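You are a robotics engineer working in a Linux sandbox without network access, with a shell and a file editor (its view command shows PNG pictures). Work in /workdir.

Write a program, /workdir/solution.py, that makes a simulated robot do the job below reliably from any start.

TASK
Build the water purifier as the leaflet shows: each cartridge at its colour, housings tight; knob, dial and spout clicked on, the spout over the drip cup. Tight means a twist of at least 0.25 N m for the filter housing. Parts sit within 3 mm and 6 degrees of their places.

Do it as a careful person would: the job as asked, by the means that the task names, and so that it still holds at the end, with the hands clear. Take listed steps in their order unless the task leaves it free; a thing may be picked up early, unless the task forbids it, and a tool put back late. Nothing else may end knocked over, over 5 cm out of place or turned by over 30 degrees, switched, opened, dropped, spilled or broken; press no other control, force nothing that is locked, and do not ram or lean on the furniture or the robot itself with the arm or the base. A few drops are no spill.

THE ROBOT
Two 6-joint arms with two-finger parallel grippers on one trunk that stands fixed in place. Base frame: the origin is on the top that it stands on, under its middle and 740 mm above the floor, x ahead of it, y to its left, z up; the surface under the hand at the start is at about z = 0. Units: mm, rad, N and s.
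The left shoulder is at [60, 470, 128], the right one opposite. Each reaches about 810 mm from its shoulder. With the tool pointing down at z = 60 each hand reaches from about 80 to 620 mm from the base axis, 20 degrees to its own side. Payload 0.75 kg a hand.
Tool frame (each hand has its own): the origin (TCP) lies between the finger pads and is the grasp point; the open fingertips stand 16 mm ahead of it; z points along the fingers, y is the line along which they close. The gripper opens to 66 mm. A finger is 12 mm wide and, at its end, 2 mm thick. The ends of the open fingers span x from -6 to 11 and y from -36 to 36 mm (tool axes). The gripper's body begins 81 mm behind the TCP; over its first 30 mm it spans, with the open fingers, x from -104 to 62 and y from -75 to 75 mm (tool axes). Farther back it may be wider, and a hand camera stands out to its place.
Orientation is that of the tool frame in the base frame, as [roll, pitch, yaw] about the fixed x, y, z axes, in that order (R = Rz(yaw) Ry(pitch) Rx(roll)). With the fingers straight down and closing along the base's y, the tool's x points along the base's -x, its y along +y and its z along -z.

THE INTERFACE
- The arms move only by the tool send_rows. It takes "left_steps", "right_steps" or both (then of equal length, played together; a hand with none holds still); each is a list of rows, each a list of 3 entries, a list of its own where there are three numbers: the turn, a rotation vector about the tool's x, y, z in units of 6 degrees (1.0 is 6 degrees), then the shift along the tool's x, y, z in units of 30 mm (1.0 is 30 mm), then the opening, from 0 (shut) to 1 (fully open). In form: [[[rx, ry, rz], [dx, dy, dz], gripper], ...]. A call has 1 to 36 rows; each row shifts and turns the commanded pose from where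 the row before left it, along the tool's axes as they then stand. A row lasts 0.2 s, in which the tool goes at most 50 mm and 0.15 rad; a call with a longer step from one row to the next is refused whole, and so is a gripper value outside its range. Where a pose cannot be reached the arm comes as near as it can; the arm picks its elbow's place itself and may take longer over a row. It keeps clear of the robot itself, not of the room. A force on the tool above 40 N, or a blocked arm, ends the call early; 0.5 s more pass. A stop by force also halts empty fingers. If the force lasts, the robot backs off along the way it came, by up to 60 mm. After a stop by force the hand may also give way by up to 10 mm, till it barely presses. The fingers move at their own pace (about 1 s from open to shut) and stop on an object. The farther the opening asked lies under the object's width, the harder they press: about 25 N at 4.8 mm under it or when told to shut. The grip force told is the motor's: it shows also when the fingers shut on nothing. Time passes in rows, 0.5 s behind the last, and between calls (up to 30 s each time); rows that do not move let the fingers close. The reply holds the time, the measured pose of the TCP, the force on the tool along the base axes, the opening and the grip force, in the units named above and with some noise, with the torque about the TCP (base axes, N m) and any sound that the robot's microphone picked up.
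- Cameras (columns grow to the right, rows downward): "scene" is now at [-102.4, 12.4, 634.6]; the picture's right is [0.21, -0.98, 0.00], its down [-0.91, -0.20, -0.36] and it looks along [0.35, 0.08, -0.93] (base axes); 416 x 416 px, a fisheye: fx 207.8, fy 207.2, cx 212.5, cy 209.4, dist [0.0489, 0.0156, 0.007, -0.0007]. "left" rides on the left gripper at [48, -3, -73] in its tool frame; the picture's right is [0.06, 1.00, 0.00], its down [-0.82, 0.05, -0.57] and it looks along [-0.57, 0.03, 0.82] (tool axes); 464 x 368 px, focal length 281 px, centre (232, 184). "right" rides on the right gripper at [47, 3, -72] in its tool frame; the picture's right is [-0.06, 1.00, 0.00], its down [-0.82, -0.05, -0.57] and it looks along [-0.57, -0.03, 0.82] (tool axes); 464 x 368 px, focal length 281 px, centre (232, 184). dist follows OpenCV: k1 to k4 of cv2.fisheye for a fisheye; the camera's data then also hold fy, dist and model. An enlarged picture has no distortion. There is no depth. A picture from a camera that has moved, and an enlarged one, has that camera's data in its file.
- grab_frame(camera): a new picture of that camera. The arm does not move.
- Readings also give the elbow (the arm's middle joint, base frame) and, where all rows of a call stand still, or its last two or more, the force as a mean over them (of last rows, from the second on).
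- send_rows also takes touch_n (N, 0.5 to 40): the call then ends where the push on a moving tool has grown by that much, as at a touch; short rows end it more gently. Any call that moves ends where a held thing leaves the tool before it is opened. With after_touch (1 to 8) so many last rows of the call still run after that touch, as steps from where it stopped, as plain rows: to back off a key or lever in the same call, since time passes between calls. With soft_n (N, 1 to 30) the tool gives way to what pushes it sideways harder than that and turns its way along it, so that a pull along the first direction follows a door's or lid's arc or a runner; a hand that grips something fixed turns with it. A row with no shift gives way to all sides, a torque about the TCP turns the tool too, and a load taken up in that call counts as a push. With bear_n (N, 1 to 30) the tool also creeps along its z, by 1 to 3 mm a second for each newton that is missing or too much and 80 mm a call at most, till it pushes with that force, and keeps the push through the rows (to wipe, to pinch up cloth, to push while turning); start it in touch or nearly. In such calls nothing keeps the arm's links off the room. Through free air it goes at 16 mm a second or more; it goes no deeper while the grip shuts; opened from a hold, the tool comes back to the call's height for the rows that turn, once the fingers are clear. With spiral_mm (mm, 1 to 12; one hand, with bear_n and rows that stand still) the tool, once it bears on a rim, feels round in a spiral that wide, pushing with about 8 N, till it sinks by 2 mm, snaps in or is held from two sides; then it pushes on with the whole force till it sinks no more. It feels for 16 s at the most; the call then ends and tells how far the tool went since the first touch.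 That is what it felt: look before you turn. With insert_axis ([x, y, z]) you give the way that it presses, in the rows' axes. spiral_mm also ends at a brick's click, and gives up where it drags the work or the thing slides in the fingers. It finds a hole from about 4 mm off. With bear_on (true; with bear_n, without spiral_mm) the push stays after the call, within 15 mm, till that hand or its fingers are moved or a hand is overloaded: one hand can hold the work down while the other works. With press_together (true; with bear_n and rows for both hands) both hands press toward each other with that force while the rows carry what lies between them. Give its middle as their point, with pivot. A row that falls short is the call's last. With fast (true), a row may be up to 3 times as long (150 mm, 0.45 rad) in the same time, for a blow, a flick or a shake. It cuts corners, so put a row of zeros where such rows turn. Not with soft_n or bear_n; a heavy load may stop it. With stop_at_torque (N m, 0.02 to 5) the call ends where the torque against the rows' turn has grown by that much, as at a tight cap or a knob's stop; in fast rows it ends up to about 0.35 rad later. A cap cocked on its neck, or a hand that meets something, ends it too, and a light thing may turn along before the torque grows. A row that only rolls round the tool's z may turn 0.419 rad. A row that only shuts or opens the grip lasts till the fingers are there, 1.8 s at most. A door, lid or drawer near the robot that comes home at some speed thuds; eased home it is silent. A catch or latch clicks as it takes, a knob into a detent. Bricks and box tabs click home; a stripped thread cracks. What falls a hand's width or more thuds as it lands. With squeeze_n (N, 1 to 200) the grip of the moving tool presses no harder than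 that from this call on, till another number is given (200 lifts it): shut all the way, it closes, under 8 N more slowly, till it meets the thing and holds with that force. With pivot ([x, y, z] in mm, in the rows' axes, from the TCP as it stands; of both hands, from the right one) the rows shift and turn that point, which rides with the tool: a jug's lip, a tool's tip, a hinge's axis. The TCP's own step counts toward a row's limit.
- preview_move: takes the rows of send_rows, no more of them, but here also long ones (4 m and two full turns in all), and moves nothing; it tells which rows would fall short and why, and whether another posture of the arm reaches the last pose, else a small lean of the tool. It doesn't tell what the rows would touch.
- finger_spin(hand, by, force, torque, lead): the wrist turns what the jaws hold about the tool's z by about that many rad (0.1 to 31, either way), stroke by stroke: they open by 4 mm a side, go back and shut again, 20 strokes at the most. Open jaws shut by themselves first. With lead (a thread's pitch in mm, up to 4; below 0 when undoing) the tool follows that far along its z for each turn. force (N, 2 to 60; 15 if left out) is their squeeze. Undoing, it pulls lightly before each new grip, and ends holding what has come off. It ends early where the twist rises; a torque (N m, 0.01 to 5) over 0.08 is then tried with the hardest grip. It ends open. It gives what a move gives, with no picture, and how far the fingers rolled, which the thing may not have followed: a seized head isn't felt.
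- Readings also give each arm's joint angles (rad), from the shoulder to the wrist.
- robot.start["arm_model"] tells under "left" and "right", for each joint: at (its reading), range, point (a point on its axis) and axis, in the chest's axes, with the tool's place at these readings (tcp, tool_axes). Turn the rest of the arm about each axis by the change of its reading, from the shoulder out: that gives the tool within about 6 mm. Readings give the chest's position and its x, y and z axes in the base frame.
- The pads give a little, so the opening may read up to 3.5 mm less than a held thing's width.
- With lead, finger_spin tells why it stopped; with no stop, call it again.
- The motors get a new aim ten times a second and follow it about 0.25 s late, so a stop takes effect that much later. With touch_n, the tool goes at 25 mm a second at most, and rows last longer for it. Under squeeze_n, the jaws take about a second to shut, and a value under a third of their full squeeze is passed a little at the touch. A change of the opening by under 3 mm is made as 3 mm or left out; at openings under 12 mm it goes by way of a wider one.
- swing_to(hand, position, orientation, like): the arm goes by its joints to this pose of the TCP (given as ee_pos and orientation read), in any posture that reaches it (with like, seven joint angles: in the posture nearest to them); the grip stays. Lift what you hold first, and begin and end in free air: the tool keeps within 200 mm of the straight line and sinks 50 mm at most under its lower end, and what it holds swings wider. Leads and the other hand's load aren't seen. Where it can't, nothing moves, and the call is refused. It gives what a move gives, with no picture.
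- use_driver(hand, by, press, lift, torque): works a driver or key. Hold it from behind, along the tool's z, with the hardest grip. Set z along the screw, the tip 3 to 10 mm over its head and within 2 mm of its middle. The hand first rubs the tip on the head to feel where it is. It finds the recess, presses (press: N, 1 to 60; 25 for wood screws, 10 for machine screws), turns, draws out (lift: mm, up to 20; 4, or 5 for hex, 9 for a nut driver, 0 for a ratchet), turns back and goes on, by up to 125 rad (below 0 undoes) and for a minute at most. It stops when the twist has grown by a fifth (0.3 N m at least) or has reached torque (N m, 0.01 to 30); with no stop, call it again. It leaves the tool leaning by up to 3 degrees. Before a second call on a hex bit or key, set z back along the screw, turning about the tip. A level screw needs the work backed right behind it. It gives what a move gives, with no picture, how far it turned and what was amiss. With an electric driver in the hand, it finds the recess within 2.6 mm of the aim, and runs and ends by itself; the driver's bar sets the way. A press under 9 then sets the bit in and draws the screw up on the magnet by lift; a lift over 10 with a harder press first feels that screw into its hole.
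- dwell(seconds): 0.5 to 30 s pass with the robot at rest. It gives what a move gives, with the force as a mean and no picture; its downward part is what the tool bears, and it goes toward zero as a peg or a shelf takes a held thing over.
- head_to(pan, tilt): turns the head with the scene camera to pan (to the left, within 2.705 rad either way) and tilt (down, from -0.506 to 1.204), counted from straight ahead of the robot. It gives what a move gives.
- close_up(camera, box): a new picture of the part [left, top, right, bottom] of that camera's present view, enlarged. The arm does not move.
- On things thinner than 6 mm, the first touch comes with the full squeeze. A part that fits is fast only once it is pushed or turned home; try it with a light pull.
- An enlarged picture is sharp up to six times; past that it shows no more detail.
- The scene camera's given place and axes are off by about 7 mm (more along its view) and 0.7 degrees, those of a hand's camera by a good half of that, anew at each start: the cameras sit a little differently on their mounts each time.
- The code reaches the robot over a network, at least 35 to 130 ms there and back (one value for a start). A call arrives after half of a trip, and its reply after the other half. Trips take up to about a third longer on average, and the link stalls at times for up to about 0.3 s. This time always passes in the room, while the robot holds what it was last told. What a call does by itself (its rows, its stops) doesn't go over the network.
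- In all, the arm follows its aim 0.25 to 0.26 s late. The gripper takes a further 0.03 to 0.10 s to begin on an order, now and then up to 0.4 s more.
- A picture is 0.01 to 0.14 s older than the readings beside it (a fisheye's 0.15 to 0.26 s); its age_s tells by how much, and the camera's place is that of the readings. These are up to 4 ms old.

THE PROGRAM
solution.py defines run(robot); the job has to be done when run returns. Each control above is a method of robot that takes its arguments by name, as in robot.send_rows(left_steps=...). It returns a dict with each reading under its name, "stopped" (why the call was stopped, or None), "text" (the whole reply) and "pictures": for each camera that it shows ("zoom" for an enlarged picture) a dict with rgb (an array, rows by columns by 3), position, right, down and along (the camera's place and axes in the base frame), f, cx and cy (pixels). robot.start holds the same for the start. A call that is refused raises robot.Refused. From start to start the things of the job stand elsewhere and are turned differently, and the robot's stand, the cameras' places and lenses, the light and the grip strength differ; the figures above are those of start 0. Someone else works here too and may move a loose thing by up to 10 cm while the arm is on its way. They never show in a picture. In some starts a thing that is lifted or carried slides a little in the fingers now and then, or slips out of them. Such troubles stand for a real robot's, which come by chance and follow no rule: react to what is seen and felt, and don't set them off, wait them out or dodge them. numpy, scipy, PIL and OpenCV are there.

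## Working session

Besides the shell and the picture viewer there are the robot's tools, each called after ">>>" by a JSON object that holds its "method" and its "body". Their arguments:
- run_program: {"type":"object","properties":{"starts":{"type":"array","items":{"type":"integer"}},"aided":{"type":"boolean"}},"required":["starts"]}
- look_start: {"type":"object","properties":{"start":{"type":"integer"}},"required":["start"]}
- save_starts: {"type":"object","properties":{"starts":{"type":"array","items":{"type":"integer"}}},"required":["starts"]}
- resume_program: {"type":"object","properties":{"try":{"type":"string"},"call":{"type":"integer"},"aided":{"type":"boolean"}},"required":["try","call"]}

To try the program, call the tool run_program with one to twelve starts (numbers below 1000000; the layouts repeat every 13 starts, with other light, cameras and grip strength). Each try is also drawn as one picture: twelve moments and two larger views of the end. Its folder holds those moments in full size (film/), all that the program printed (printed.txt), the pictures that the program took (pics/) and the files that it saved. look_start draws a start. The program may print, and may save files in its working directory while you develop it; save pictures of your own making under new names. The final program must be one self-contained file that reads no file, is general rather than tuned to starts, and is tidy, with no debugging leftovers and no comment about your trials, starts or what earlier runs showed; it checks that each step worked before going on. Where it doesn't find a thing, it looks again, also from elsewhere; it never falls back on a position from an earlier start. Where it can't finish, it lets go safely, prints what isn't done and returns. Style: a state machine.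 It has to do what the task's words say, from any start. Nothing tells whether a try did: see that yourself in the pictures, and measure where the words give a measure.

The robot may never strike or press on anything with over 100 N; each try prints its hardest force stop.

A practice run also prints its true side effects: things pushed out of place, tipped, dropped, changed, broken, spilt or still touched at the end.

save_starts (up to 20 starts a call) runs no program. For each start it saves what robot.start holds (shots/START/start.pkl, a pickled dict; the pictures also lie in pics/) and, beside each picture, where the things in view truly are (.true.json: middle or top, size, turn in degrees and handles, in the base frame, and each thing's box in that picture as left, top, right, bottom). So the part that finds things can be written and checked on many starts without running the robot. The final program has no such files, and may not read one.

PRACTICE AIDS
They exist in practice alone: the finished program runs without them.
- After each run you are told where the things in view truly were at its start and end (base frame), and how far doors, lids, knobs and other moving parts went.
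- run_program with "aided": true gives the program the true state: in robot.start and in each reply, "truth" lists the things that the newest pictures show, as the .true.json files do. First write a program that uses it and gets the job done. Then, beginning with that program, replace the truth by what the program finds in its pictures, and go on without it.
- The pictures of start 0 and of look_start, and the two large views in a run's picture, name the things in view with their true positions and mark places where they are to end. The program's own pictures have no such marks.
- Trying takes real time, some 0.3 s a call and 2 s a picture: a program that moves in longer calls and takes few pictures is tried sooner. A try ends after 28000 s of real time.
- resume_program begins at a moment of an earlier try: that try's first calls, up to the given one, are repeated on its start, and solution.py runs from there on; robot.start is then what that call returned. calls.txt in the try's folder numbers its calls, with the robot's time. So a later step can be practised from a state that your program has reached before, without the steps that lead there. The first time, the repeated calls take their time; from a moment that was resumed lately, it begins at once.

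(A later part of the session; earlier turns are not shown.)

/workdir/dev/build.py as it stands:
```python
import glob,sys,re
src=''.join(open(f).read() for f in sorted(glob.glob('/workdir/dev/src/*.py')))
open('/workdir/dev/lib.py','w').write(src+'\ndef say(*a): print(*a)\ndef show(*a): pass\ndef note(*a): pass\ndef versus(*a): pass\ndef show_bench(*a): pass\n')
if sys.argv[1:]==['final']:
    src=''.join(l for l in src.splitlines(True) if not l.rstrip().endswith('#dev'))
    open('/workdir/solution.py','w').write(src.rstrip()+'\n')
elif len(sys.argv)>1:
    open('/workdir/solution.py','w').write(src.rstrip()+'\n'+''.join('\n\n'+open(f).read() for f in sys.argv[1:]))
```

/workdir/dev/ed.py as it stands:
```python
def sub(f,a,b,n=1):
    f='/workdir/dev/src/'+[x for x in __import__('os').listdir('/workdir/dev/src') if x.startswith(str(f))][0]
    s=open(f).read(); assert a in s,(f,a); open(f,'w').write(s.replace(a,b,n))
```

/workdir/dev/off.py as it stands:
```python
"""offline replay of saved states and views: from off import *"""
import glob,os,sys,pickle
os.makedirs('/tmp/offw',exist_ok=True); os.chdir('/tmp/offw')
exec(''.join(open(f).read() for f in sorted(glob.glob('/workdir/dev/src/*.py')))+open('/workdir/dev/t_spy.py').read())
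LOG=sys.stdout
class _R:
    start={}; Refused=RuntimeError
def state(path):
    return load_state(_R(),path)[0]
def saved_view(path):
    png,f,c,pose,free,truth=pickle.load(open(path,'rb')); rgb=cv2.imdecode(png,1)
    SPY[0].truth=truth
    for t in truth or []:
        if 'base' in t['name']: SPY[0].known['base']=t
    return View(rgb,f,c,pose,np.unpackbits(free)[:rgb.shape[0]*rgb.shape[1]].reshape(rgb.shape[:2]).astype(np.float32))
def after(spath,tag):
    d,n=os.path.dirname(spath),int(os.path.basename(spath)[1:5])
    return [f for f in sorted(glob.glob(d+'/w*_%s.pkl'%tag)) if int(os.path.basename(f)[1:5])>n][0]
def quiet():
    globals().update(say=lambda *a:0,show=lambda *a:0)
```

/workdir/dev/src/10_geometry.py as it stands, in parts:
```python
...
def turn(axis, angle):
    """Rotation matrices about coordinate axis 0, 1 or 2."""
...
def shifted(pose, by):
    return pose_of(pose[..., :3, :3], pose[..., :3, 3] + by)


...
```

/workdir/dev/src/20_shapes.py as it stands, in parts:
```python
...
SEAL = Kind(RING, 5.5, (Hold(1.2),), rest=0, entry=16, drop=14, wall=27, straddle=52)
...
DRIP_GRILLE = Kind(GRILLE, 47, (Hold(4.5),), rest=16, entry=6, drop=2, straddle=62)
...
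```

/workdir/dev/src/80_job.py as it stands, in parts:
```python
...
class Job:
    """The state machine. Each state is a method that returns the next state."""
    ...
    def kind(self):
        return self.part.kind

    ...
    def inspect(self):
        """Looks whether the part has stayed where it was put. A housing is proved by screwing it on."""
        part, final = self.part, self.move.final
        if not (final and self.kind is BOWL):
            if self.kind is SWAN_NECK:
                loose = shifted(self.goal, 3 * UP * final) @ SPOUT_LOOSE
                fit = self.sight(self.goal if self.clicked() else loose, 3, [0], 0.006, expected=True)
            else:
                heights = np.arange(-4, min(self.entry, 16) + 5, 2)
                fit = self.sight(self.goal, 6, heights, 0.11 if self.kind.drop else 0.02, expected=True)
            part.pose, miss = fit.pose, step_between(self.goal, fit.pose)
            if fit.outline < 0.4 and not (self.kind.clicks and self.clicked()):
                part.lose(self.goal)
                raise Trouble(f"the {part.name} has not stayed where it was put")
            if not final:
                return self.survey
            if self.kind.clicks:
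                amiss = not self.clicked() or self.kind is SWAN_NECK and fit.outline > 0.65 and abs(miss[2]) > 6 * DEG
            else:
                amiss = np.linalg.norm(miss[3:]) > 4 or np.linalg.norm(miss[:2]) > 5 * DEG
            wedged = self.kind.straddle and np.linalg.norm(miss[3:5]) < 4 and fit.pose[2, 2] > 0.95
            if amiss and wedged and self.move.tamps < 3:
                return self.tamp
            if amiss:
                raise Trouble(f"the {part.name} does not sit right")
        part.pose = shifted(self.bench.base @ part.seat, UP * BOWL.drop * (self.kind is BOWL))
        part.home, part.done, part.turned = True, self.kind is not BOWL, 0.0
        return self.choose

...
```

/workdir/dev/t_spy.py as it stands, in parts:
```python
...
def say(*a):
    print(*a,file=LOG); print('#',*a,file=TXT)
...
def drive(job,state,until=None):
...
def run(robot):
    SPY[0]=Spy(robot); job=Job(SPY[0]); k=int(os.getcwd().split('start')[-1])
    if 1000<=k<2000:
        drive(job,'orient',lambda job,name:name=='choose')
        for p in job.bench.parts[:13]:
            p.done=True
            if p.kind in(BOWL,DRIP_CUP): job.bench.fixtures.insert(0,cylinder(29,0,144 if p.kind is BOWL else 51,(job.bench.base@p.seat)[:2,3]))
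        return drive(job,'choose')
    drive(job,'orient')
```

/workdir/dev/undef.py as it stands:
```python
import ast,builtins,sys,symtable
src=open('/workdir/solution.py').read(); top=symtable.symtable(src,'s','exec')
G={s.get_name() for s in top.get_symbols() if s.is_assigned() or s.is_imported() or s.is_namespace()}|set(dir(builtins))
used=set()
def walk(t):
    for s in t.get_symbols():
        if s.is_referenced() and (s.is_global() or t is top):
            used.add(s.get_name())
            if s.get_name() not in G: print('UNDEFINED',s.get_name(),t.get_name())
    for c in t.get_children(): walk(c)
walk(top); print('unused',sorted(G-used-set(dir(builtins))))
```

```bash
cd /workdir/dev; cat > e.py <<'E'
from ed import sub
sub(80,"0.11 if self.kind.drop else 0.02, expected=True)","0.11 if self.kind in (SEAL, DRIP_GRILLE) else 0.02, expected=True)")
s=open('t_spy.py').read()
s=s.replace("""    if 1000<=k<2000:
        drive(job,'orient',lambda job,name:name=='choose')
        for p in job.bench.parts[:13]:""","""    if 3000<=k<4000:
        plain=Job.measure_goal
        def off(self):
            plain(self)
            if self.kind is DRIP_GRILLE and self.part.tries<=1: self.bias=shifted(self.bias,2.8*turn(2,k*2.4)[:,0]); say('FORCED',2.8*turn(2,k*2.4)[:,0])
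        Job.measure_goal=off
    if 1000<=k<4000:
        drive(job,'orient',lambda job,name:name=='choose')
        for p in job.bench.parts[:13 if k<2000 else 9]:""")
open('t_spy.py','w').write(s)
E
python3 e.py; python3 build.py t_spy.py; python3 undef.py; python3 -c "print([(k,k%13) for k in range(3000,3013)])"
```

```text
unused ['io', 'load_state', 'run', 'sys']
[(3000, 10), (3001, 11), (3002, 12), (3003, 0), (3004, 1), (3005, 2), (3006, 3), (3007, 4), (3008, 5), (3009, 6), (3010, 7), (3011, 8), (3012, 9)]
```

>>> {"method": "run_program", "body": {"starts": [3000,3001,3003,3004,3005,3006,3008,3010,3012], "aided": true}}

```text
start 3000: the program ran to its end; ended at 889 s after 559 calls; force stops 1, the hardest at 40 N; side effects: none; picture: runs/047_start3000/film.png
truly, at the start (base frame, mm): purifier base middle [305.0, 68.0, 28.0], turned -3.0 degrees; sealing ring middle [462.0, 265.0, 17.0], turned -77.0 degrees; sediment cartridge middle [375.0, -313.0, 48.0], turned -88.0 degrees; sealing ring middle [442.0, 353.0, 17.0], turned -77.0 degrees; carbon cartridge middle [326.0, -443.0, 48.0], turned -117.0 degrees; sealing ring middle [422.0, 441.0, 17.0], turned -77.0 degrees; membrane cartridge middle [371.0, -222.0, 48.0], turned 86.0 degrees; spout collar middle [253.0, 446.0, 5.0], turned -11.0 degrees; drip cup middle [203.0, -216.0, 11.0], turned -138.0 degrees; drip grille middle [299.0, 204.0, 5.0], turned 65.0 degrees; filter housing middle [500.0, -178.0, 29.0], turned 170.0 degrees; filter housing middle [488.0, -312.0, 29.0], turned -92.0 degrees; filter housing middle [496.0, -487.0, 29.0], turned -178.0 degrees; swan-neck spout middle [363.0, -109.0, 73.0], turned -97.0 degrees; flow knob middle [314.0, -228.0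, 10.0], turned 9.0 degrees; month dial middle [68.0, -322.0, 7.0], turned -11.0 degrees
truly, at the end (base frame, mm): purifier base middle [305.0, 68.0, 28.0], turned -3.0 degrees; sealing ring middle [462.0, 265.0, 17.0], turned -77.0 degrees; sediment cartridge middle [375.0, -313.0, 48.0], turned -88.0 degrees; sealing ring middle [442.0, 353.0, 17.0], turned -77.0 degrees; carbon cartridge middle [326.0, -443.0, 48.0], turned -117.0 degrees; sealing ring middle [422.0, 441.0, 17.0], turned -77.0 degrees; membrane cartridge middle [371.0, -222.0, 48.0], turned 86.0 degrees; spout collar middle [434.0, 94.0, 31.0], turned 39.0 degrees; drip cup middle [425.0, 25.0, 37.0], turned -134.0 degrees; drip grille middle [424.0, 24.0, 47.0], turned 130.0 degrees; filter housing middle [500.0, -178.0, 29.0], turned 170.0 degrees; filter housing middle [488.0, -312.0, 29.0], turned -92.0 degrees; filter housing middle [496.0, -487.0, 29.0], turned -178.0 degrees; swan-neck spout middle [364.0, -145.0, 13.0], turned 55.0 degrees; flow knob middle [351.0, 21.0, 39.0], turned 58.0 degrees; month dial middle [188.0, 30.0, 36.0], turned -117.0 degrees
setback: the flow knob does not sit right
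setback: the right arm was stopped: stopped in row 6 (right hand): the held thing left the tool; the commanded pose is now the measured one
setback: the spout is not where it was
setback: no hand can bring the spout to its place
setback: no hand can bring the spout to its place
setback: no hand can bring the spout to its place
setback: no hand can bring the spout to its place
setback: no hand can bring the spout to its place
setback: no hand can bring the spout to its place
setback: no hand can bring the spout to its place
setback: no hand can bring the spout to its place
setback: no hand can bring the spout to its place
not done: spout

start 3001: the program ran to its end; ended at 563 s after 411 calls; force stops 0; side effects: none; picture: runs/047_start3001/film.png
truly, at the start (base frame, mm): purifier base middle [357.0, -3.0, 28.0], turned -100.0 degrees; sealing ring middle [373.0, 223.0, 17.0], turned -86.0 degrees; sediment cartridge middle [171.0, -320.0, 48.0], turned -119.0 degrees; sealing ring middle [366.0, 313.0, 17.0], turned -86.0 degrees; carbon cartridge middle [195.0, -393.0, 48.0], turned 96.0 degrees; sealing ring middle [359.0, 402.0, 17.0], turned -86.0 degrees; membrane cartridge middle [297.0, -301.0, 48.0], turned 77.0 degrees; spout collar middle [203.0, 188.0, 5.0], turned -73.0 degrees; drip cup middle [251.0, -479.0, 11.0], turned 59.0 degrees; drip grille middle [277.0, 401.0, 5.0], turned 119.0 degrees; filter housing middle [462.0, -251.0, 29.0], turned 178.0 degrees; filter housing middle [370.0, -317.0, 29.0], turned 87.0 degrees; filter housing middle [480.0, -406.0, 29.0], turned 159.0 degrees; swan-neck spout middle [260.0, -231.0, 73.0], turned -89.0 degrees; flow knob middle [131.0, -218.0, 10.0], turned -12.0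 degrees; month dial middle [143.0, -122.0, 7.0], turned -100.0 degrees
truly, at the end (base frame, mm): purifier base middle [357.0, -3.0, 28.0], turned -100.0 degrees; sealing ring middle [373.0, 223.0, 17.0], turned -86.0 degrees; sediment cartridge middle [171.0, -320.0, 48.0], turned -119.0 degrees; sealing ring middle [366.0, 313.0, 17.0], turned -86.0 degrees; carbon cartridge middle [195.0, -393.0, 48.0], turned 96.0 degrees; sealing ring middle [359.0, 402.0, 17.0], turned -86.0 degrees; membrane cartridge middle [297.0, -301.0, 48.0], turned 77.0 degrees; spout collar middle [368.0, -135.0, 31.0], turned -96.0 degrees; drip cup middle [299.0, -118.0, 37.0], turned 145.0 degrees; drip grille middle [299.0, -118.0, 47.0], turned -147.0 degrees; filter housing middle [462.0, -251.0, 29.0], turned 178.0 degrees; filter housing middle [370.0, -317.0, 29.0], turned 87.0 degrees; filter housing middle [480.0, -406.0, 29.0], turned 159.0 degrees; swan-neck spout middle [338.0, -129.0, 99.0], turned -101.0 degrees; flow knob middle [305.0, -44.0, 39.0], turned -138.0 degrees; month dial middle [334.0, 118.0, 36.0], turned 3.0 degrees
setback: the drip grille does not sit right
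the purifier is built

start 3003: the program ran to its end; ended at 737 s after 540 calls; force stops 0; side effects: none; picture: runs/047_start3003/film.png
truly, at the start (base frame, mm): purifier base middle [273.0, 33.0, 28.0], turned 156.0 degrees; sealing ring middle [377.0, 315.0, 17.0], turned -79.0 degrees; sediment cartridge middle [318.0, -372.0, 48.0], turned -26.0 degrees; sealing ring middle [360.0, 403.0, 17.0], turned -79.0 degrees; carbon cartridge middle [261.0, -470.0, 48.0], turned -103.0 degrees; sealing ring middle [343.0, 492.0, 17.0], turned -79.0 degrees; membrane cartridge middle [395.0, -259.0, 48.0], turned 60.0 degrees; spout collar middle [248.0, 264.0, 5.0], turned -68.0 degrees; drip cup middle [196.0, -228.0, 11.0], turned 112.0 degrees; drip grille middle [494.0, 448.0, 5.0], turned -50.0 degrees; filter housing middle [464.0, -160.0, 29.0], turned -14.0 degrees; filter housing middle [493.0, -298.0, 57.0], turned -85.0 degrees; filter housing middle [445.0, -403.0, 29.0], turned -160.0 degrees; swan-neck spout middle [313.0, -147.0, 73.0], turned -104.0 degrees; flow knob middle [80.0, -260.0, 10.0], turned 38.0 degrees; month dial middle [193.0, -303.0, 7.0], turned 97.0 degrees
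truly, at the end (base frame, mm): purifier base middle [273.0, 33.0, 28.0], turned 156.0 degrees; sealing ring middle [377.0, 315.0, 17.0], turned -79.0 degrees; sediment cartridge middle [318.0, -372.0, 48.0], turned -26.0 degrees; sealing ring middle [360.0, 403.0, 17.0], turned -79.0 degrees; carbon cartridge middle [261.0, -470.0, 48.0], turned -103.0 degrees; sealing ring middle [343.0, 492.0, 17.0], turned -79.0 degrees; membrane cartridge middle [395.0, -259.0, 48.0], turned 60.0 degrees; spout collar middle [143.0, 53.0, 31.0], turned 61.0 degrees; drip cup middle [175.0, 115.0, 37.0], turned -23.0 degrees; drip grille middle [176.0, 114.0, 47.0], turned -79.0 degrees; filter housing middle [464.0, -160.0, 29.0], turned -14.0 degrees; filter housing middle [493.0, -298.0, 57.0], turned -85.0 degrees; filter housing middle [445.0, -403.0, 29.0], turned -160.0 degrees; swan-neck spout middle [156.0, 80.0, 99.0], turned 154.0 degrees; flow knob middle [245.0, 93.0, 39.0], turned -114.0 degrees; month dial middle [396.0, 27.0, 36.0], turned 177.0 degrees
setback: the month dial is not where it was
setback: the right arm was stopped: out of reach
setback: the right arm was stopped: out of reach
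setback: the drip cup has slid in the fingers
setback: the drip grille does not sit right
setback: no hand can bring the drip grille to its place
setback: the drip grille does not sit right
the purifier is built

start 3004: the program ran to its end; ended at 697 s after 521 calls; force stops 0; side effects: none; picture: runs/047_start3004/film.png
truly, at the start (base frame, mm): purifier base middle [243.0, -9.0, 28.0], turned 87.0 degrees; sealing ring middle [394.0, 170.0, 17.0], turned -93.0 degrees; sediment cartridge middle [324.0, -387.0, 48.0], turned -77.0 degrees; sealing ring middle [399.0, 260.0, 17.0], turned -93.0 degrees; carbon cartridge middle [311.0, -448.0, 48.0], turned -93.0 degrees; sealing ring middle [405.0, 350.0, 17.0], turned -93.0 degrees; membrane cartridge middle [344.0, -317.0, 48.0], turned 93.0 degrees; spout collar middle [487.0, -50.0, 5.0], turned 112.0 degrees; drip cup middle [196.0, -439.0, 11.0], turned 104.0 degrees; drip grille middle [504.0, 209.0, 5.0], turned -167.0 degrees; filter housing middle [457.0, -195.0, 29.0], turned 67.0 degrees; filter housing middle [453.0, -311.0, 29.0], turned 4.0 degrees; filter housing middle [415.0, -480.0, 29.0], turned 157.0 degrees; swan-neck spout middle [291.0, -237.0, 73.0], turned -80.0 degrees; flow knob middle [476.0, -382.0, 10.0], turned 127.0 degrees; month dial middle [126.0, -290.0, 7.0], turned 80.0 degrees
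truly, at the end (base frame, mm): purifier base middle [243.0, -9.0, 28.0], turned 87.0 degrees; sealing ring middle [394.0, 170.0, 17.0], turned -93.0 degrees; sediment cartridge middle [324.0, -387.0, 48.0], turned -77.0 degrees; sealing ring middle [399.0, 260.0, 17.0], turned -93.0 degrees; carbon cartridge middle [311.0, -448.0, 48.0], turned -93.0 degrees; sealing ring middle [405.0, 350.0, 17.0], turned -93.0 degrees; membrane cartridge middle [344.0, -317.0, 48.0], turned 93.0 degrees; spout collar middle [216.0, 120.0, 31.0], turned 97.0 degrees; drip cup middle [286.0, 112.0, 37.0], turned 96.0 degrees; drip grille middle [284.0, 112.0, 49.0], turned -130.0 degrees; filter housing middle [457.0, -195.0, 29.0], turned 67.0 degrees; filter housing middle [453.0, -311.0, 29.0], turned 4.0 degrees; filter housing middle [349.0, -542.0, 29.0], turned -96.0 degrees; swan-neck spout middle [246.0, 117.0, 99.0], turned 85.0 degrees; flow knob middle [290.0, 38.0, 39.0], turned 152.0 degrees; month dial middle [282.0, -126.0, 36.0], turned 41.0 degrees
setback: the right arm was stopped: out of reach
setback: the right arm was stopped: out of reach
setback: the drip grille does not sit right
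setback: no hand can bring the drip grille to its place
setback: the drip grille is not where it was
setback: the spout has not clicked on
setback: the spout is not where it was
the purifier is built

start 3005: the program ran to its end; ended at 509 s after 359 calls; force stops 0; side effects: none; picture: runs/047_start3005/film.png
truly, at the start (base frame, mm): purifier base middle [301.0, -6.0, 28.0], turned -94.0 degrees; sealing ring middle [339.0, 240.0, 17.0], turned -92.0 degrees; sediment cartridge middle [306.0, -378.0, 48.0], turned -127.0 degrees; sealing ring middle [343.0, 330.0, 17.0], turned -92.0 degrees; carbon cartridge middle [278.0, -508.0, 48.0], turned -112.0 degrees; sealing ring middle [346.0, 419.0, 17.0], turned -92.0 degrees; membrane cartridge middle [378.0, -318.0, 48.0], turned 9.0 degrees; spout collar middle [437.0, 26.0, 5.0], turned 36.0 degrees; drip cup middle [158.0, -49.0, 11.0], turned -156.0 degrees; drip grille middle [160.0, 108.0, 5.0], turned -17.0 degrees; filter housing middle [368.0, -227.0, 57.0], turned -88.0 degrees; filter housing middle [486.0, -342.0, 29.0], turned 0.0 degrees; filter housing middle [524.0, -465.0, 29.0], turned 176.0 degrees; swan-neck spout middle [210.0, -223.0, 73.0], turned -97.0 degrees; flow knob middle [335.0, -463.0, 10.0], turned -86.0 degrees; month dial middle [85.0, -239.0, 7.0], turned -165.0 degrees
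truly, at the end (base frame, mm): purifier base middle [301.0, -6.0, 28.0], turned -94.0 degrees; sealing ring middle [339.0, 240.0, 17.0], turned -92.0 degrees; sediment cartridge middle [306.0, -378.0, 48.0], turned -127.0 degrees; sealing ring middle [343.0, 330.0, 17.0], turned -92.0 degrees; carbon cartridge middle [278.0, -508.0, 48.0], turned -112.0 degrees; sealing ring middle [346.0, 419.0, 17.0], turned -92.0 degrees; membrane cartridge middle [378.0, -318.0, 48.0], turned 9.0 degrees; spout collar middle [326.0, -134.0, 31.0], turned 14.0 degrees; drip cup middle [255.0, -126.0, 37.0], turned 152.0 degrees; drip grille middle [255.0, -126.0, 47.0], turned -71.0 degrees; filter housing middle [368.0, -227.0, 57.0], turned -88.0 degrees; filter housing middle [486.0, -342.0, 29.0], turned 0.0 degrees; filter housing middle [524.0, -465.0, 29.0], turned 176.0 degrees; swan-neck spout middle [295.0, -135.0, 99.0], turned -90.0 degrees; flow knob middle [254.0, -51.0, 39.0], turned 145.0 degrees; month dial middle [266.0, 112.0, 36.0], turned 90.0 degrees
setback: the drip grille does not sit right
setback: no hand can bring the drip grille to its place
the purifier is built

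start 3006: the program ran to its end; ended at 931 s after 693 calls; force stops 0; side effects: none; picture: runs/047_start3006/film.png
truly, at the start (base frame, mm): purifier base middle [274.0, 54.0, 28.0], turned 13.0 degrees; sealing ring middle [379.0, 265.0, 17.0], turned -90.0 degrees; sediment cartridge middle [352.0, -361.0, 48.0], turned 20.0 degrees; sealing ring middle [379.0, 355.0, 17.0], turned -90.0 degrees; carbon cartridge middle [291.0, -442.0, 48.0], turned -13.0 degrees; sealing ring middle [379.0, 445.0, 17.0], turned -90.0 degrees; membrane cartridge middle [299.0, -238.0, 48.0], turned -74.0 degrees; spout collar middle [483.0, 302.0, 5.0], turned -143.0 degrees; drip cup middle [582.0, -276.0, 11.0], turned 93.0 degrees; drip grille middle [171.0, 277.0, 5.0], turned -36.0 degrees; filter housing middle [476.0, -173.0, 29.0], turned -42.0 degrees; filter housing middle [423.0, -277.0, 57.0], turned -80.0 degrees; filter housing middle [454.0, -461.0, 29.0], turned -131.0 degrees; swan-neck spout middle [329.0, -147.0, 73.0], turned -103.0 degrees; flow knob middle [502.0, 19.0, 10.0], turned -160.0 degrees; month dial middle [127.0, -276.0, 7.0], turned 83.0 degrees
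truly, at the end (base frame, mm): purifier base middle [274.0, 54.0, 28.0], turned 13.0 degrees; sealing ring middle [379.0, 265.0, 17.0], turned -90.0 degrees; sediment cartridge middle [352.0, -361.0, 48.0], turned 20.0 degrees; sealing ring middle [379.0, 355.0, 17.0], turned -90.0 degrees; carbon cartridge middle [291.0, -442.0, 48.0], turned -13.0 degrees; sealing ring middle [379.0, 445.0, 17.0], turned -90.0 degrees; membrane cartridge middle [299.0, -238.0, 48.0], turned -74.0 degrees; spout collar middle [483.0, 302.0, 5.0], turned -143.0 degrees; drip cup middle [402.0, 47.0, 37.0], turned 174.0 degrees; drip grille middle [403.0, 49.0, 49.0], turned -38.0 degrees; filter housing middle [476.0, -173.0, 29.0], turned -42.0 degrees; filter housing middle [423.0, -277.0, 57.0], turned -80.0 degrees; filter housing middle [454.0, -461.0, 29.0], turned -131.0 degrees; swan-neck spout middle [329.0, -147.0, 73.0], turned -103.0 degrees; flow knob middle [331.0, 22.0, 39.0], turned -122.0 degrees; month dial middle [171.0, -15.0, 36.0], turned 16.0 degrees
setback: the flow knob does not sit right
setback: the drip grille does not sit right
setback: no hand can bring the drip grille to its place
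setback: no hand can bring the drip grille to its place
setback: the drip grille does not sit right
setback: no hand can bring the drip grille to its place
setback: no hand can bring the drip grille to its place
setback: the drip grille does not sit right
setback: no hand can bring the drip grille to its place
setback: no hand can bring the drip grille to its place
setback: the drip grille does not sit right
setback: no hand can bring the drip grille to its place
setback: no hand can bring the drip grille to its place
setback: the drip grille does not sit right
setback: no hand can bring the drip grille to its place
not done: drip grille, spout collar, spout

start 3008: the program ran to its end; ended at 457 s after 308 calls; force stops 0; side effects: none; picture: runs/047_start3008/film.png
truly, at the start (base frame, mm): purifier base middle [401.0, -55.0, 28.0], turned -103.0 degrees; sealing ring middle [362.0, 173.0, 17.0], turned -90.0 degrees; sediment cartridge middle [377.0, -386.0, 48.0], turned -158.0 degrees; sealing ring middle [362.0, 263.0, 17.0], turned -90.0 degrees; carbon cartridge middle [348.0, -519.0, 48.0], turned -57.0 degrees; sealing ring middle [361.0, 353.0, 17.0], turned -90.0 degrees; membrane cartridge middle [426.0, -316.0, 48.0], turned -80.0 degrees; spout collar middle [189.0, 72.0, 5.0], turned 56.0 degrees; drip cup middle [198.0, -135.0, 11.0], turned -42.0 degrees; drip grille middle [600.0, 370.0, 5.0], turned -138.0 degrees; filter housing middle [535.0, -316.0, 29.0], turned -65.0 degrees; filter housing middle [501.0, -413.0, 29.0], turned 177.0 degrees; filter housing middle [486.0, -531.0, 29.0], turned -98.0 degrees; swan-neck spout middle [326.0, -274.0, 73.0], turned -90.0 degrees; flow knob middle [205.0, -48.0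, 10.0], turned 6.0 degrees; month dial middle [237.0, -251.0, 7.0], turned 8.0 degrees
truly, at the end (base frame, mm): purifier base middle [401.0, -55.0, 28.0], turned -103.0 degrees; sealing ring middle [362.0, 173.0, 17.0], turned -90.0 degrees; sediment cartridge middle [377.0, -386.0, 48.0], turned -158.0 degrees; sealing ring middle [362.0, 263.0, 17.0], turned -90.0 degrees; carbon cartridge middle [348.0, -519.0, 48.0], turned -57.0 degrees; sealing ring middle [361.0, 353.0, 17.0], turned -90.0 degrees; membrane cartridge middle [426.0, -316.0, 48.0], turned -80.0 degrees; spout collar middle [406.0, -186.0, 31.0], turned 10.0 degrees; drip cup middle [339.0, -166.0, 37.0], turned -135.0 degrees; drip grille middle [339.0, -166.0, 47.0], turned -148.0 degrees; filter housing middle [535.0, -316.0, 29.0], turned -65.0 degrees; filter housing middle [501.0, -413.0, 29.0], turned 177.0 degrees; filter housing middle [486.0, -531.0, 29.0], turned -98.0 degrees; swan-neck spout middle [375.0, -179.0, 99.0], turned -103.0 degrees; flow knob middle [347.0, -92.0, 39.0], turned -132.0 degrees; month dial middle [385.0, 67.0, 36.0], turned 116.0 degrees
the purifier is built

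start 3010: the program ran to its end; ended at 695 s after 515 calls; force stops 0; side effects: none; picture: runs/047_start3010/film.png
truly, at the start (base frame, mm): purifier base middle [266.0, 8.0, 28.0], turned -170.0 degrees; sealing ring middle [353.0, 317.0, 17.0], turned -81.0 degrees; sediment cartridge middle [373.0, -270.0, 48.0], turned -103.0 degrees; sealing ring middle [338.0, 406.0, 17.0], turned -81.0 degrees; carbon cartridge middle [311.0, -445.0, 48.0], turned 77.0 degrees; sealing ring middle [324.0, 495.0, 17.0], turned -81.0 degrees; membrane cartridge middle [475.0, -229.0, 48.0], turned -67.0 degrees; spout collar middle [225.0, 378.0, 5.0], turned 157.0 degrees; drip cup middle [196.0, -198.0, 11.0], turned -99.0 degrees; drip grille middle [485.0, 167.0, 5.0], turned -178.0 degrees; filter housing middle [502.0, -117.0, 29.0], turned -102.0 degrees; filter housing middle [623.0, -239.0, 29.0], turned -51.0 degrees; filter housing middle [463.0, -360.0, 57.0], turned -124.0 degrees; swan-neck spout middle [316.0, -147.0, 73.0], turned -109.0 degrees; flow knob middle [215.0, -303.0, 10.0], turned -153.0 degrees; month dial middle [199.0, -410.0, 7.0], turned -120.0 degrees
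truly, at the end (base frame, mm): purifier base middle [266.0, 8.0, 28.0], turned -170.0 degrees; sealing ring middle [353.0, 317.0, 17.0], turned -81.0 degrees; sediment cartridge middle [373.0, -270.0, 48.0], turned -103.0 degrees; sealing ring middle [338.0, 406.0, 17.0], turned -81.0 degrees; carbon cartridge middle [311.0, -445.0, 48.0], turned 77.0 degrees; sealing ring middle [324.0, 495.0, 17.0], turned -81.0 degrees; membrane cartridge middle [475.0, -229.0, 48.0], turned -67.0 degrees; spout collar middle [225.0, 378.0, 5.0], turned 157.0 degrees; drip cup middle [138.0, 21.0, 37.0], turned 176.0 degrees; drip grille middle [138.0, 18.0, 49.0], turned 134.0 degrees; filter housing middle [502.0, -117.0, 29.0], turned -102.0 degrees; filter housing middle [623.0, -239.0, 29.0], turned -51.0 degrees; filter housing middle [463.0, -360.0, 57.0], turned -124.0 degrees; swan-neck spout middle [316.0, -147.0, 73.0], turned -109.0 degrees; flow knob middle [209.0, 43.0, 39.0], turned -140.0 degrees; month dial middle [371.0, 72.0, 36.0], turned 74.0 degrees
setback: the right arm was stopped: out of reach
setback: the drip grille does not sit right
setback: no hand can bring the drip grille to its place
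setback: no hand can bring the drip grille to its place
setback: no hand can bring the drip grille to its place
setback: no hand can bring the drip grille to its place
setback: no hand can bring the drip grille to its place
setback: no hand can bring the drip grille to its place
setback: the drip grille is not where it was
setback: the drip grille is not where it was
setback: the drip grille is not in the fingers
setback: the drip grille does not sit right
setback: no hand can bring the drip grille to its place
not done: drip grille, spout collar, spout

start 3012: the program ran to its end; ended at 514 s after 360 calls; force stops 0; side effects: none; picture: runs/047_start3012/film.png
truly, at the start (base frame, mm): purifier base middle [327.0, -36.0, 28.0], turned 3.0 degrees; sealing ring middle [423.0, 181.0, 17.0], turned -95.0 degrees; sediment cartridge middle [316.0, -404.0, 48.0], turned -72.0 degrees; sealing ring middle [431.0, 271.0, 17.0], turned -95.0 degrees; carbon cartridge middle [255.0, -433.0, 48.0], turned -88.0 degrees; sealing ring middle [440.0, 361.0, 17.0], turned -95.0 degrees; membrane cartridge middle [317.0, -298.0, 48.0], turned 81.0 degrees; spout collar middle [310.0, 142.0, 5.0], turned 127.0 degrees; drip cup middle [235.0, -280.0, 11.0], turned -179.0 degrees; drip grille middle [223.0, 337.0, 5.0], turned -138.0 degrees; filter housing middle [346.0, -171.0, 57.0], turned -97.0 degrees; filter housing middle [422.0, -318.0, 29.0], turned -98.0 degrees; filter housing middle [405.0, -482.0, 29.0], turned -176.0 degrees; swan-neck spout middle [229.0, -182.0, 73.0], turned -103.0 degrees; flow knob middle [513.0, -340.0, 10.0], turned -134.0 degrees; month dial middle [136.0, -244.0, 7.0], turned -30.0 degrees
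truly, at the end (base frame, mm): purifier base middle [327.0, -36.0, 28.0], turned 3.0 degrees; sealing ring middle [423.0, 181.0, 17.0], turned -95.0 degrees; sediment cartridge middle [316.0, -404.0, 48.0], turned -72.0 degrees; sealing ring middle [431.0, 271.0, 17.0], turned -95.0 degrees; carbon cartridge middle [255.0, -433.0, 48.0], turned -88.0 degrees; sealing ring middle [440.0, 361.0, 17.0], turned -95.0 degrees; membrane cartridge middle [317.0, -298.0, 48.0], turned 81.0 degrees; spout collar middle [452.0, 6.0, 31.0], turned -160.0 degrees; drip cup middle [452.0, -65.0, 37.0], turned -66.0 degrees; drip grille middle [453.0, -65.0, 47.0], turned -135.0 degrees; filter housing middle [346.0, -171.0, 57.0], turned -97.0 degrees; filter housing middle [422.0, -318.0, 29.0], turned -98.0 degrees; filter housing middle [405.0, -482.0, 29.0], turned -176.0 degrees; swan-neck spout middle [452.0, -26.0, 99.0], turned 1.0 degrees; flow knob middle [378.0, -77.0, 39.0], turned -47.0 degrees; month dial middle [215.0, -86.0, 36.0], turned -63.0 degrees
setback: the month dial is not in the fingers
setback: the month dial is not where it was
the purifier is built
```

```bash
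cd /workdir/runs; for k in 3000 3006; do echo == $k; grep -v 'search\|^left\|^right\|^head\|seek\|^screw\|^twist' 047_start$k/log.txt | awk '/PLAN flow knob/{f=1} f' | grep -v '^-- .* \(survey\|plan\|approach\|choose\|locate\|grasp\|lift\|bring\|align\|release\)' | head -62 | cut -c1-170; done
```

```text
== 3000
PLAN flow knob right merit 2.00 seat leans 16 16 from [ 317.18 -231.23    0.04] truth [0.9 2.7 0.  0.  0. ]
sight flow knob found 0.86/0.89 vis 1.00 [-0.14  0.13 -0.   -0.65 -0.56  2.48] truth [0.2 2.2 2.5 0.2 0. ]
grasp err 0.6 opening 27.8 force 33.3 shift [0.55 0.38 0.17]
grip 0.88/0.91 vis 0.57 [-0.09  0.51  0.04 -0.26  0.28  1.01] opening 27.8 truth [1.4 1.8 1.2 0.5 0. ] before [0.9 1.5 2.1 0.4 0. ]
base found 0.86 vis 0.24 [-0.16 -0.1  -0.21 -0.31  0.08  0.7 ] sd [0.11 0.15 0.2 ]
grip 0.85/0.95 vis 0.58 [ 0.05 -0.08 -0.03 -0.22 -0.35  0.18] opening 27.8 truth [-0.2  1.9  0.6  0.1  1. ] before [-0.6  1.8  0.7  0.2  1. ]
-- 117 insert 189 real 81
centred 0.4 [-0.34 -0.06 13.07]
down to 2 [0.41 0.65 4.79] [-1.2, -0.6, 0.2]
down to 2 [1.23 0.71 3.84] [2.5, 3.2, 0.5]
down to 2 [0.44 0.58 3.67] [-0.7, -0.5, -0.8]
down to 2 [0.63 0.42 3.26] [1.6, 2.3, 0.2]
-- 129 inspect 207 real 98
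sight flow knob found 0.75/0.79 vis 1.00 [-0.6   0.09 -0.   -0.22 -0.58  1.47] truth [-0.8  1.1  1.2  0.8  0. ]
TRUTH flow knob [ 49. -44.] z[30.0, 50.0] tilt 0 yaw 73 base [305.0, 68.0, 28.0] -3.0
-- 131 tamp 207 real 100
tamp [-0.75 -1.01  1.61] 12.7
   bearing [3.2, 6.0, 24.1]
press 26 [-2.01 -2.86 -0.47] []
   bearing [3.5, 5.5, 27.5]
press 32 [-3.07 -4.02 -0.25] []
   ! 145 stopped in row 10 (right hand): the force on the tool passed its limit at 40 N (the readings are from after the stop); the commanded pose is now the measured one
   bearing [1.7, 3.7, 2.4]
press 38 [-3.5  -4.82 -0.27] []
-- 149 inspect 236 real 121
sight flow knob found 0.75/0.79 vis 1.00 [-0.73  0.19 -0.01 -0.37 -0.35  0.96] truth [0.  1.4 0.7 0.9 0. ]
TRUTH flow knob [ 48. -45.] z[30.0, 50.0] tilt 0 yaw 68 base [305.0, 68.0, 28.0] -3.0
-- 151 tamp 236 real 123
tamp [ 0.48 -0.39  0.9 ] 12.7
   bearing [8.6, 15.6, 24.8]
press 26 [-0.09 -1.66 -0.3 ] []
   bearing [3.0, 5.1, 29.3]
press 32 [-0.93 -2.44 -0.4 ] []
   bearing [9.4, 14.9, 35.1]
press 38 [-1.23 -2.37 -0.34] []
-- 166 inspect 263 real 144
sight flow knob found 0.77/0.81 vis 1.00 [-0.72  0.28 -0.   -0.27 -0.36  0.98] truth [0.2 1.4 0.7 0.9 0. ]
TRUTH flow knob [ 48. -45.] z[30.0, 50.0] tilt 0 yaw 64 base [305.0, 68.0, 28.0] -3.0
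-- 168 tamp 263 real 146
tamp [0.21 0.39 0.57] 12.7
   bearing [3.9, 6.8, 24.0]
press 26 [-0.62 -0.6  -0.56] []
   bearing [6.7, 10.0, 31.1]
press 32 [-0.66 -0.99 -0.35] []
   bearing [2.3, 3.9, 31.9]
press 38 [-1.28 -1.17 -0.63] []
-- 187 inspect 292 real 168
sight flow knob found 0.75/0.79 vis 1.00 [-0.73  0.28 -0.01 -0.48 -0.06  0.78] truth [-0.1  1.7  0.5  0.9  0. ]
TROUBLE inspect the flow knob does not sit right
TRUTH flow knob [ 48. -45.] z[30.0, 50.0] tilt 0 yaw 61 base [305.0, 68.0, 28.0] -3.0
-- 189 retreat 292 real 169
PLAN flow knob right merit 2.11 seat leans 23 24 from [356.9   15.98  30.48] truth [-0.1  1.7  0.5  0.9  0. ]
sight flow knob found 0.80/0.85 vis 1.00 [-0.01 -0.06  0.02  0.09 -0.6   0.46] truth [0.  1.1 0.9 0.9 0. ]
grasp err 0.9 opening 28.8 force 32.9 shift [ 0.71 -0.44 -0.12]
grip 0.85/0.93 vis 0.62 [-0.01 -0.53  0.08 -0.78  0.76  0.41] opening 28.8 truth [-0.1  1.8  0.1  0.9  0. ] before [0.2 0.7 0.2 1.4 0. ]
base found 0.82 vis 0.28 [-0.19 -0.14 -0.25 -0.61 -0.45  0.35] sd [0.1  0.16 0.19]
grip 0.86/0.95 vis 0.62 [-0.04  0.03 -0.04 -0.52 -0.79  0.4 ] opening 28.8 truth [-0.2  2.1  0.5  0.2  1. ] before [-1.2  1.8  0.6  0.2  1. ]
-- 215 insert 320 real 199
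centred 0.3 [-0.01 -0.29 12.87]
down to 2 [1.07 0.87 3.24] [2.6, 4.0, -0.1]
down to 2 [0.77 0.83 2.45] [0.4, 1.3, -1.0]
-- 221 inspect 332 real 209
== 3006
PLAN flow knob right merit 1.78 seat leans 24 24 from [502.    13.88  -0.02] truth [ 1.6  1.1 -0.   0.   0. ]
sight flow knob found 0.91/0.95 vis 1.00 [-0.11  0.14  0.02 -2.22  0.93  2.32] truth [-0.6  2.   2.3  0.2  0. ]
grasp err 0.7 opening 27.8 force 26.1 shift [ 0.52  0.28 -1.81]
grip 0.94/0.97 vis 0.57 [ 0.11  0.24 -0.08 -1.33 -0.42 -2.01] opening 27.8 truth [-0.3  2.3  2.   0.9  1. ] before [-0.8  2.5 -0.4  0.6  1. ]
base found 0.85 vis 0.31 [-0.04 -0.19 -0.18  0.07  0.01  0.89] sd [0.08 0.15 0.16]
grip 0.86/0.91 vis 0.57 [ 0.09 -0.25 -0.02 -0.7   0.35  1.36] opening 27.8 truth [0.4 1.5 1.1 0.2 1. ] before [0.5 0.3 2.  0.2 1. ]
-- 122 insert 198 real 104
centred 2.0 [ 0.12 -0.23 14.99]
down to 2 [0.17 0.45 4.12] [-2.8, -4.0, -1.7]
down to 2 [0.36 0.13 1.83] [0.1, 0.4, -0.3]
down to 2 [0.95 0.45 1.91] [2.8, 4.5, 0.5]
-- 128 inspect 210 real 115
sight flow knob found 0.75/0.78 vis 1.00 [-0.68  0.27  0.   -0.01 -0.28  1.44] truth [-0.5  1.   1.3  0.7  0. ]
TRUTH flow knob [ 49. -44.] z[30.0, 50.0] tilt 0 yaw -114 base [274.0, 54.0, 28.0] 13.0
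-- 130 tamp 210 real 116
tamp [-0.04  1.15  1.28] 13.0
   bearing [-0.2, 1.0, 21.4]
press 26 [-2.17 -1.97  0.04] []
   bearing [3.9, 6.5, 27.8]
press 32 [-2.76 -4.14 -0.34] []
   bearing [8.7, 15.8, 32.3]
press 38 [-4.35 -8.22 -0.67] []
-- 142 inspect 237 real 136
sight flow knob found 0.79/0.84 vis 1.00 [-0.68  0.12 -0.   -0.09 -0.26  1.37] truth [-0.6  1.   1.3  0.7  0. ]
TRUTH flow knob [ 49. -44.] z[30.0, 50.0] tilt 0 yaw -119 base [274.0, 54.0, 28.0] 13.0
-- 144 tamp 237 real 138
tamp [ 1.18 -0.1   1.13] 13.0
   bearing [3.2, 4.5, 22.6]
press 26 [-0.7  -2.8  -0.38] []
   bearing [4.2, 7.8, 26.8]
press 32 [-0.97 -4.19 -0.19] []
   bearing [4.5, 7.9, 31.1]
press 38 [-2.26 -6.31 -0.28] []
-- 157 inspect 263 real 158
sight flow knob found 0.82/0.87 vis 1.00 [-0.68  0.13 -0.01 -0.36 -0.27  1.49] truth [-0.9  1.   1.4  0.7  0. ]
TRUTH flow knob [ 49. -44.] z[30.0, 50.0] tilt 0 yaw -123 base [274.0, 54.0, 28.0] 13.0
-- 159 tamp 263 real 160
tamp [ 0.24 -0.08  0.26] 13.0
   bearing [3.8, 6.5, 21.7]
press 26 [-0.22 -1.88 -0.17] []
   bearing [7.2, 12.3, 28.2]
press 32 [-1.21 -3.39 -0.17] []
   bearing [5.9, 9.1, 31.7]
press 38 [-2.51 -5.88 -0.55] []
-- 173 inspect 291 real 180
sight flow knob found 0.81/0.85 vis 1.00 [-0.69  0.26 -0.   -0.7  -0.46  1.45] truth [-0.2  0.8  1.3  0.7  0. ]
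TROUBLE inspect the flow knob does not sit right
TRUTH flow knob [ 48. -44.] z[30.0, 50.0] tilt 0 yaw -133 base [274.0, 54.0, 28.0] 13.0
-- 175 retreat 291 real 181
PLAN flow knob right merit 2.08 seat leans 23 24 from [329.28  18.56  31.34] truth [-0.2  0.8  1.3  0.7  0. ]
sight flow knob found 0.79/0.83 vis 1.00 [-0.04  0.05 -0.02  0.39 -0.13  0.01] truth [0.2 0.7 1.4 0.8 0. ]
grasp err 0.4 opening 29.1 force 26.0 shift [0.49 0.17 0.88]
grip 0.88/0.93 vis 0.67 [-0.08  0.15  0.06  0.49  0.39  0.89] opening 29.1 truth [-0.3  1.1  0.3  0.9  0. ] before [0.1 1.1 1.4 0.8 0. ]
base found 0.83 vis 0.30 [-0.07 -0.17 -0.21 -0.16 -0.11  0.85] sd [0.08 0.16 0.17]
grip 0.88/0.93 vis 0.67 [-0.01 -0.01 -0.03 -0.57 -0.48  0.14] opening 29.1 truth [0.2 1.6 0.3 0.3 1. ] before [-0.4  1.1  0.2  0.3  1. ]
-- 203 insert 322 real 214
centred 1.7 [ 0.05 -0.29 11.29]
down to 2 [1.07 0.26 1.37] [-0.5, -2.8, -0.2]
down to 2 [0.97 0.68 1.67] [0.9, 1.0, -0.5]
-- 209 inspect 334 real 223
sight flow knob found 0.75/0.78 vis 1.00 [-0.62  0.33 -0.01  0.01 -0.41  1.49] truth [-0.7  0.7  1.3  0.7  0. ]
TRUTH flow knob [ 49. -44.] z[30.0, 50.0] tilt 0 yaw -133 base [274.0, 54.0, 28.0] 13.0
```

```bash
cd /workdir/runs; for d in 047_start*; do echo == $d; awk '/PLAN drip cup/{exit} /^PLAN/{printf "\n%s %s: ",$2,$3} /^tamp/{printf " T"} /bearing/{gsub(/[\[\],]/,"");b=$4; bl=sqrt($2*$2+$3*$3)} /^press/{printf " %s(%.0f/%.0f)%s",$2,b,bl,($0~/snap/?"SNAP":"")} /heard/{ if($0~/pop/) printf " POP"; if($0~/snap/) printf " [snap]"} /^TRUTH/{match($0,/z\[[0-9.]*/); printf " z%s", substr($0,RSTART+2,RLENGTH-2); match($0,/yaw [-0-9]*/); printf "/%s", substr($0,RSTART+4,RLENGTH-4)}' $d/log.txt; echo; done
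```

```text
== 047_start3000

month dial:  z30.0/-114 T [snap] 26(22/5)SNAP z29.0/-114
flow knob:  z30.0/73 T 26(24/7) 32(28/7) 38(2/4) z30.0/68 T 26(25/18) 32(29/6) 38(35/18) z30.0/64 T 26(24/8) 32(31/12) 38(32/5) z30.0/61
flow knob:  z30.0/60 T 26(25/6) 32(30/10) 38(32/11) z30.0/61 T 26(27/13) 32(28/11) 38(30/5) z30.0/59 T 26(25/8) 32(30/8) [snap] 38(31/8)SNAP z29.0/61
== 047_start3001

month dial:  z30.0/104 T [snap] 26(25/10)SNAP z29.0/103
flow knob:  z30.0/-38 T [snap] 26(21/3)SNAP z29.0/-38
== 047_start3003

month dial: 
month dial: 
month dial: 
month dial:  z/
month dial:  z30.0/20 T [snap] 26(24/14)SNAP z29.0/21
flow knob:  z/
flow knob:  z30.0/-270 T [snap] 26(22/5)SNAP z29.0/-270
== 047_start3004

month dial:  z30.0/-46 T [snap] 26(31/1)SNAP z29.0/-46
flow knob:  z30.0/65 T [snap] 26(30/10)SNAP z29.0/65
== 047_start3005

month dial:  z30.0/184 T [snap] 26(26/11)SNAP z29.0/184
flow knob:  z30.0/238 T [snap] 26(24/10)SNAP z29.0/239
== 047_start3006

month dial:  z30.0/3 T [snap] 26(23/3)SNAP z29.0/3
flow knob:  z30.0/-114 T 26(21/1) 32(28/8) 38(32/18) z30.0/-119 T 26(23/6) 32(27/9) 38(31/9) z30.0/-123 T 26(22/8) 32(28/14) 38(32/11) z30.0/-133
flow knob:  z30.0/-133 T 26(24/8) 32(28/6) [snap] 38(35/19)SNAP z29.0/-134
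== 047_start3008

month dial:  z30.0/219 T [snap] 26(26/17)SNAP z29.0/219
flow knob:  z30.0/-32 T 26(21/3) [snap] 32(26/6)SNAP z29.0/-29
== 047_start3010

month dial: 
month dial: 
month dial: 
month dial: 
month dial: 
month dial:  z/
month dial:  z30.0/244 T [snap] 26(22/7)SNAP z29.0/244
flow knob:  z30.0/30 T [snap] 26(24/0)SNAP z29.0/30
== 047_start3012

month dial: 
month dial:  z30.0/-66 T [snap] 26(24/9)SNAP z29.0/-66
flow knob:  z30.0/-50 T [snap] 26(25/7)SNAP z29.0/-50
```

```bash
cd /workdir/runs; for d in 046_start*; do echo -n "== $d"; awk '/PLAN drip cup/{exit} /^PLAN (month|flow)/{f=1; printf " | %s %s: ",$2,$3} !f{next} /^press/{printf " %s%s",$2,($0~/snap/?"SNAP":"")} /heard/{ if($0~/pop/) printf " POP"; if($0~/snap/) printf " [snap]"} /^TRUTH/{match($0,/z\[[0-9.]*/); printf " z%s", substr($0,RSTART+2,RLENGTH-2); match($0,/yaw [-0-9]*/); printf "/%s", substr($0,RSTART+4,RLENGTH-4)}' $d/log.txt; echo; done; sed -n '/^1[3-4][0-9] /p' 047_start3000/texts.txt | cut -c1-260 | head -24
```

```text
== 046_start64 | month dial:  [snap] 25SNAP z29.0/65 | flow knob:  [snap] 25SNAP z29.0/11
== 046_start65 | month dial:  | month dial:  [snap] 25SNAP z29.0/-45 | flow knob:  z/ | flow knob:  25 [snap] 30SNAP z29.0/-261
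== 046_start66 | month dial:  [snap] 25SNAP z29.0/-91 | flow knob:  [snap] 25SNAP z29.0/-7
== 046_start67 | month dial:  [snap] 25SNAP z29.0/166 | flow knob:  25 [snap] 30SNAP z29.0/219
== 046_start68 | month dial:  [snap] 25SNAP z29.0/-2 | flow knob:  25 [snap] POP 30SNAP 30SNAP 25SNAP 30SNAP 30SNAP z/ | flow knob:  25 [snap] 30SNAP z29.0/-114
== 046_start69 | month dial:  25 [snap] 30SNAP z29.0/135 | flow knob:  25 [snap] 30SNAP z29.0/47
== 046_start70 | month dial:  25 [snap] 30SNAP z29.0/208 | flow knob:  [snap] 25SNAP z29.0/-42
== 046_start71 | month dial:  [snap] 25SNAP z29.0/104 | flow knob:  25 [snap] 30SNAP z29.0/124
== 046_start72 | month dial:  z/ | month dial:  25 [snap] 30SNAP z29.0/287 | flow knob:  [snap] 25SNAP z29.0/28
== 046_start73 | month dial:  25 30 30 25 30 30 z/ | month dial:  [snap] 25SNAP z29.0/79 | flow knob:  [snap] 25SNAP z29.0/156
130 grab_frame {'camera': 'right'} None 
131 close_up {'camera': 'right', 'box': [177, 43, 293, 135]} None 
132 send_rows {'right_steps': 1, 'squeeze_n': 200} 208.4 right joints allow a turn about the tool's z of: [3.142, -2.793]
133 send_rows {'right_steps': 6} 210.2 right joints allow a turn about the tool's z of: [3.142, -2.793]
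134 send_rows {'right_steps': 1} 210.9 right joints allow a turn about the tool's z of: [3.142, -2.793]
135 send_rows {'right_steps': 1} 211.7 right joints allow a turn about the tool's z of: [3.142, -2.793]
136 send_rows {'right_steps': 1} 212.5 right joints allow a turn about the tool's z of: [3.142, -2.793]
137 send_rows {'right_steps': 1} 213.2 right joints allow a turn about the tool's z of: [3.142, -2.793]
138 send_rows {'right_steps': 1} 214.0 right joints allow a turn about the tool's z of: [3.142, -2.793]
139 send_rows {'right_steps': 1} 214.8 right joints allow a turn about the tool's z of: [3.142, -2.793]
140 send_rows {'right_steps': 8, 'touch_n': 20} 217.8 right joints allow a turn about the tool's z of: [3.142, -2.793]
141 send_rows {'right_steps': 12} 220.8 right joints allow a turn about the tool's z of: [3.142, -2.793]
142 send_rows {'right_steps': 6} 222.6 right joints allow a turn about the tool's z of: [3.142, -2.793]
143 send_rows {'right_steps': 12} 225.5 right joints allow a turn about the tool's z of: [3.142, -2.793]
144 send_rows {'right_steps': 6} 227.3 right joints allow a turn about the tool's z of: [3.142, -2.793]
145 send_rows {'right_steps': 12} 229.8 right joints allow a turn about the tool's z of: [3.142, -2.793]|stops so far: 1, the hardest at 40 N|stopped in row 10 (right hand): the force on the tool passed its limit at 40 N (the readings are from after the stop);
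146 swing_to {'hand': 'right', 'position': [349.35, 23.91, 80.83], 'like': [1.03, 0.62, 0.0, 1.18, 0.02, 1.05, -0.23], 'orientation': [-3.09, 0.29, -1.87]} 230.5 stops so far: 1, the hardest at 40 N
147 send_rows {'right_steps': 5} 232.1 right joints allow a turn about the tool's z of: [3.142, -2.793]|stops so far: 1, the hardest at 40 N
148 send_rows {'right_steps': 5} 233.7 right joints allow a turn about the tool's z of: [3.142, -2.793]|stops so far: 1, the hardest at 40 N
149 send_rows {'right_steps': 7} 235.6 right joints allow a turn about the tool's z of: [3.142, -2.793]|stops so far: 1, the hardest at 40 N
```

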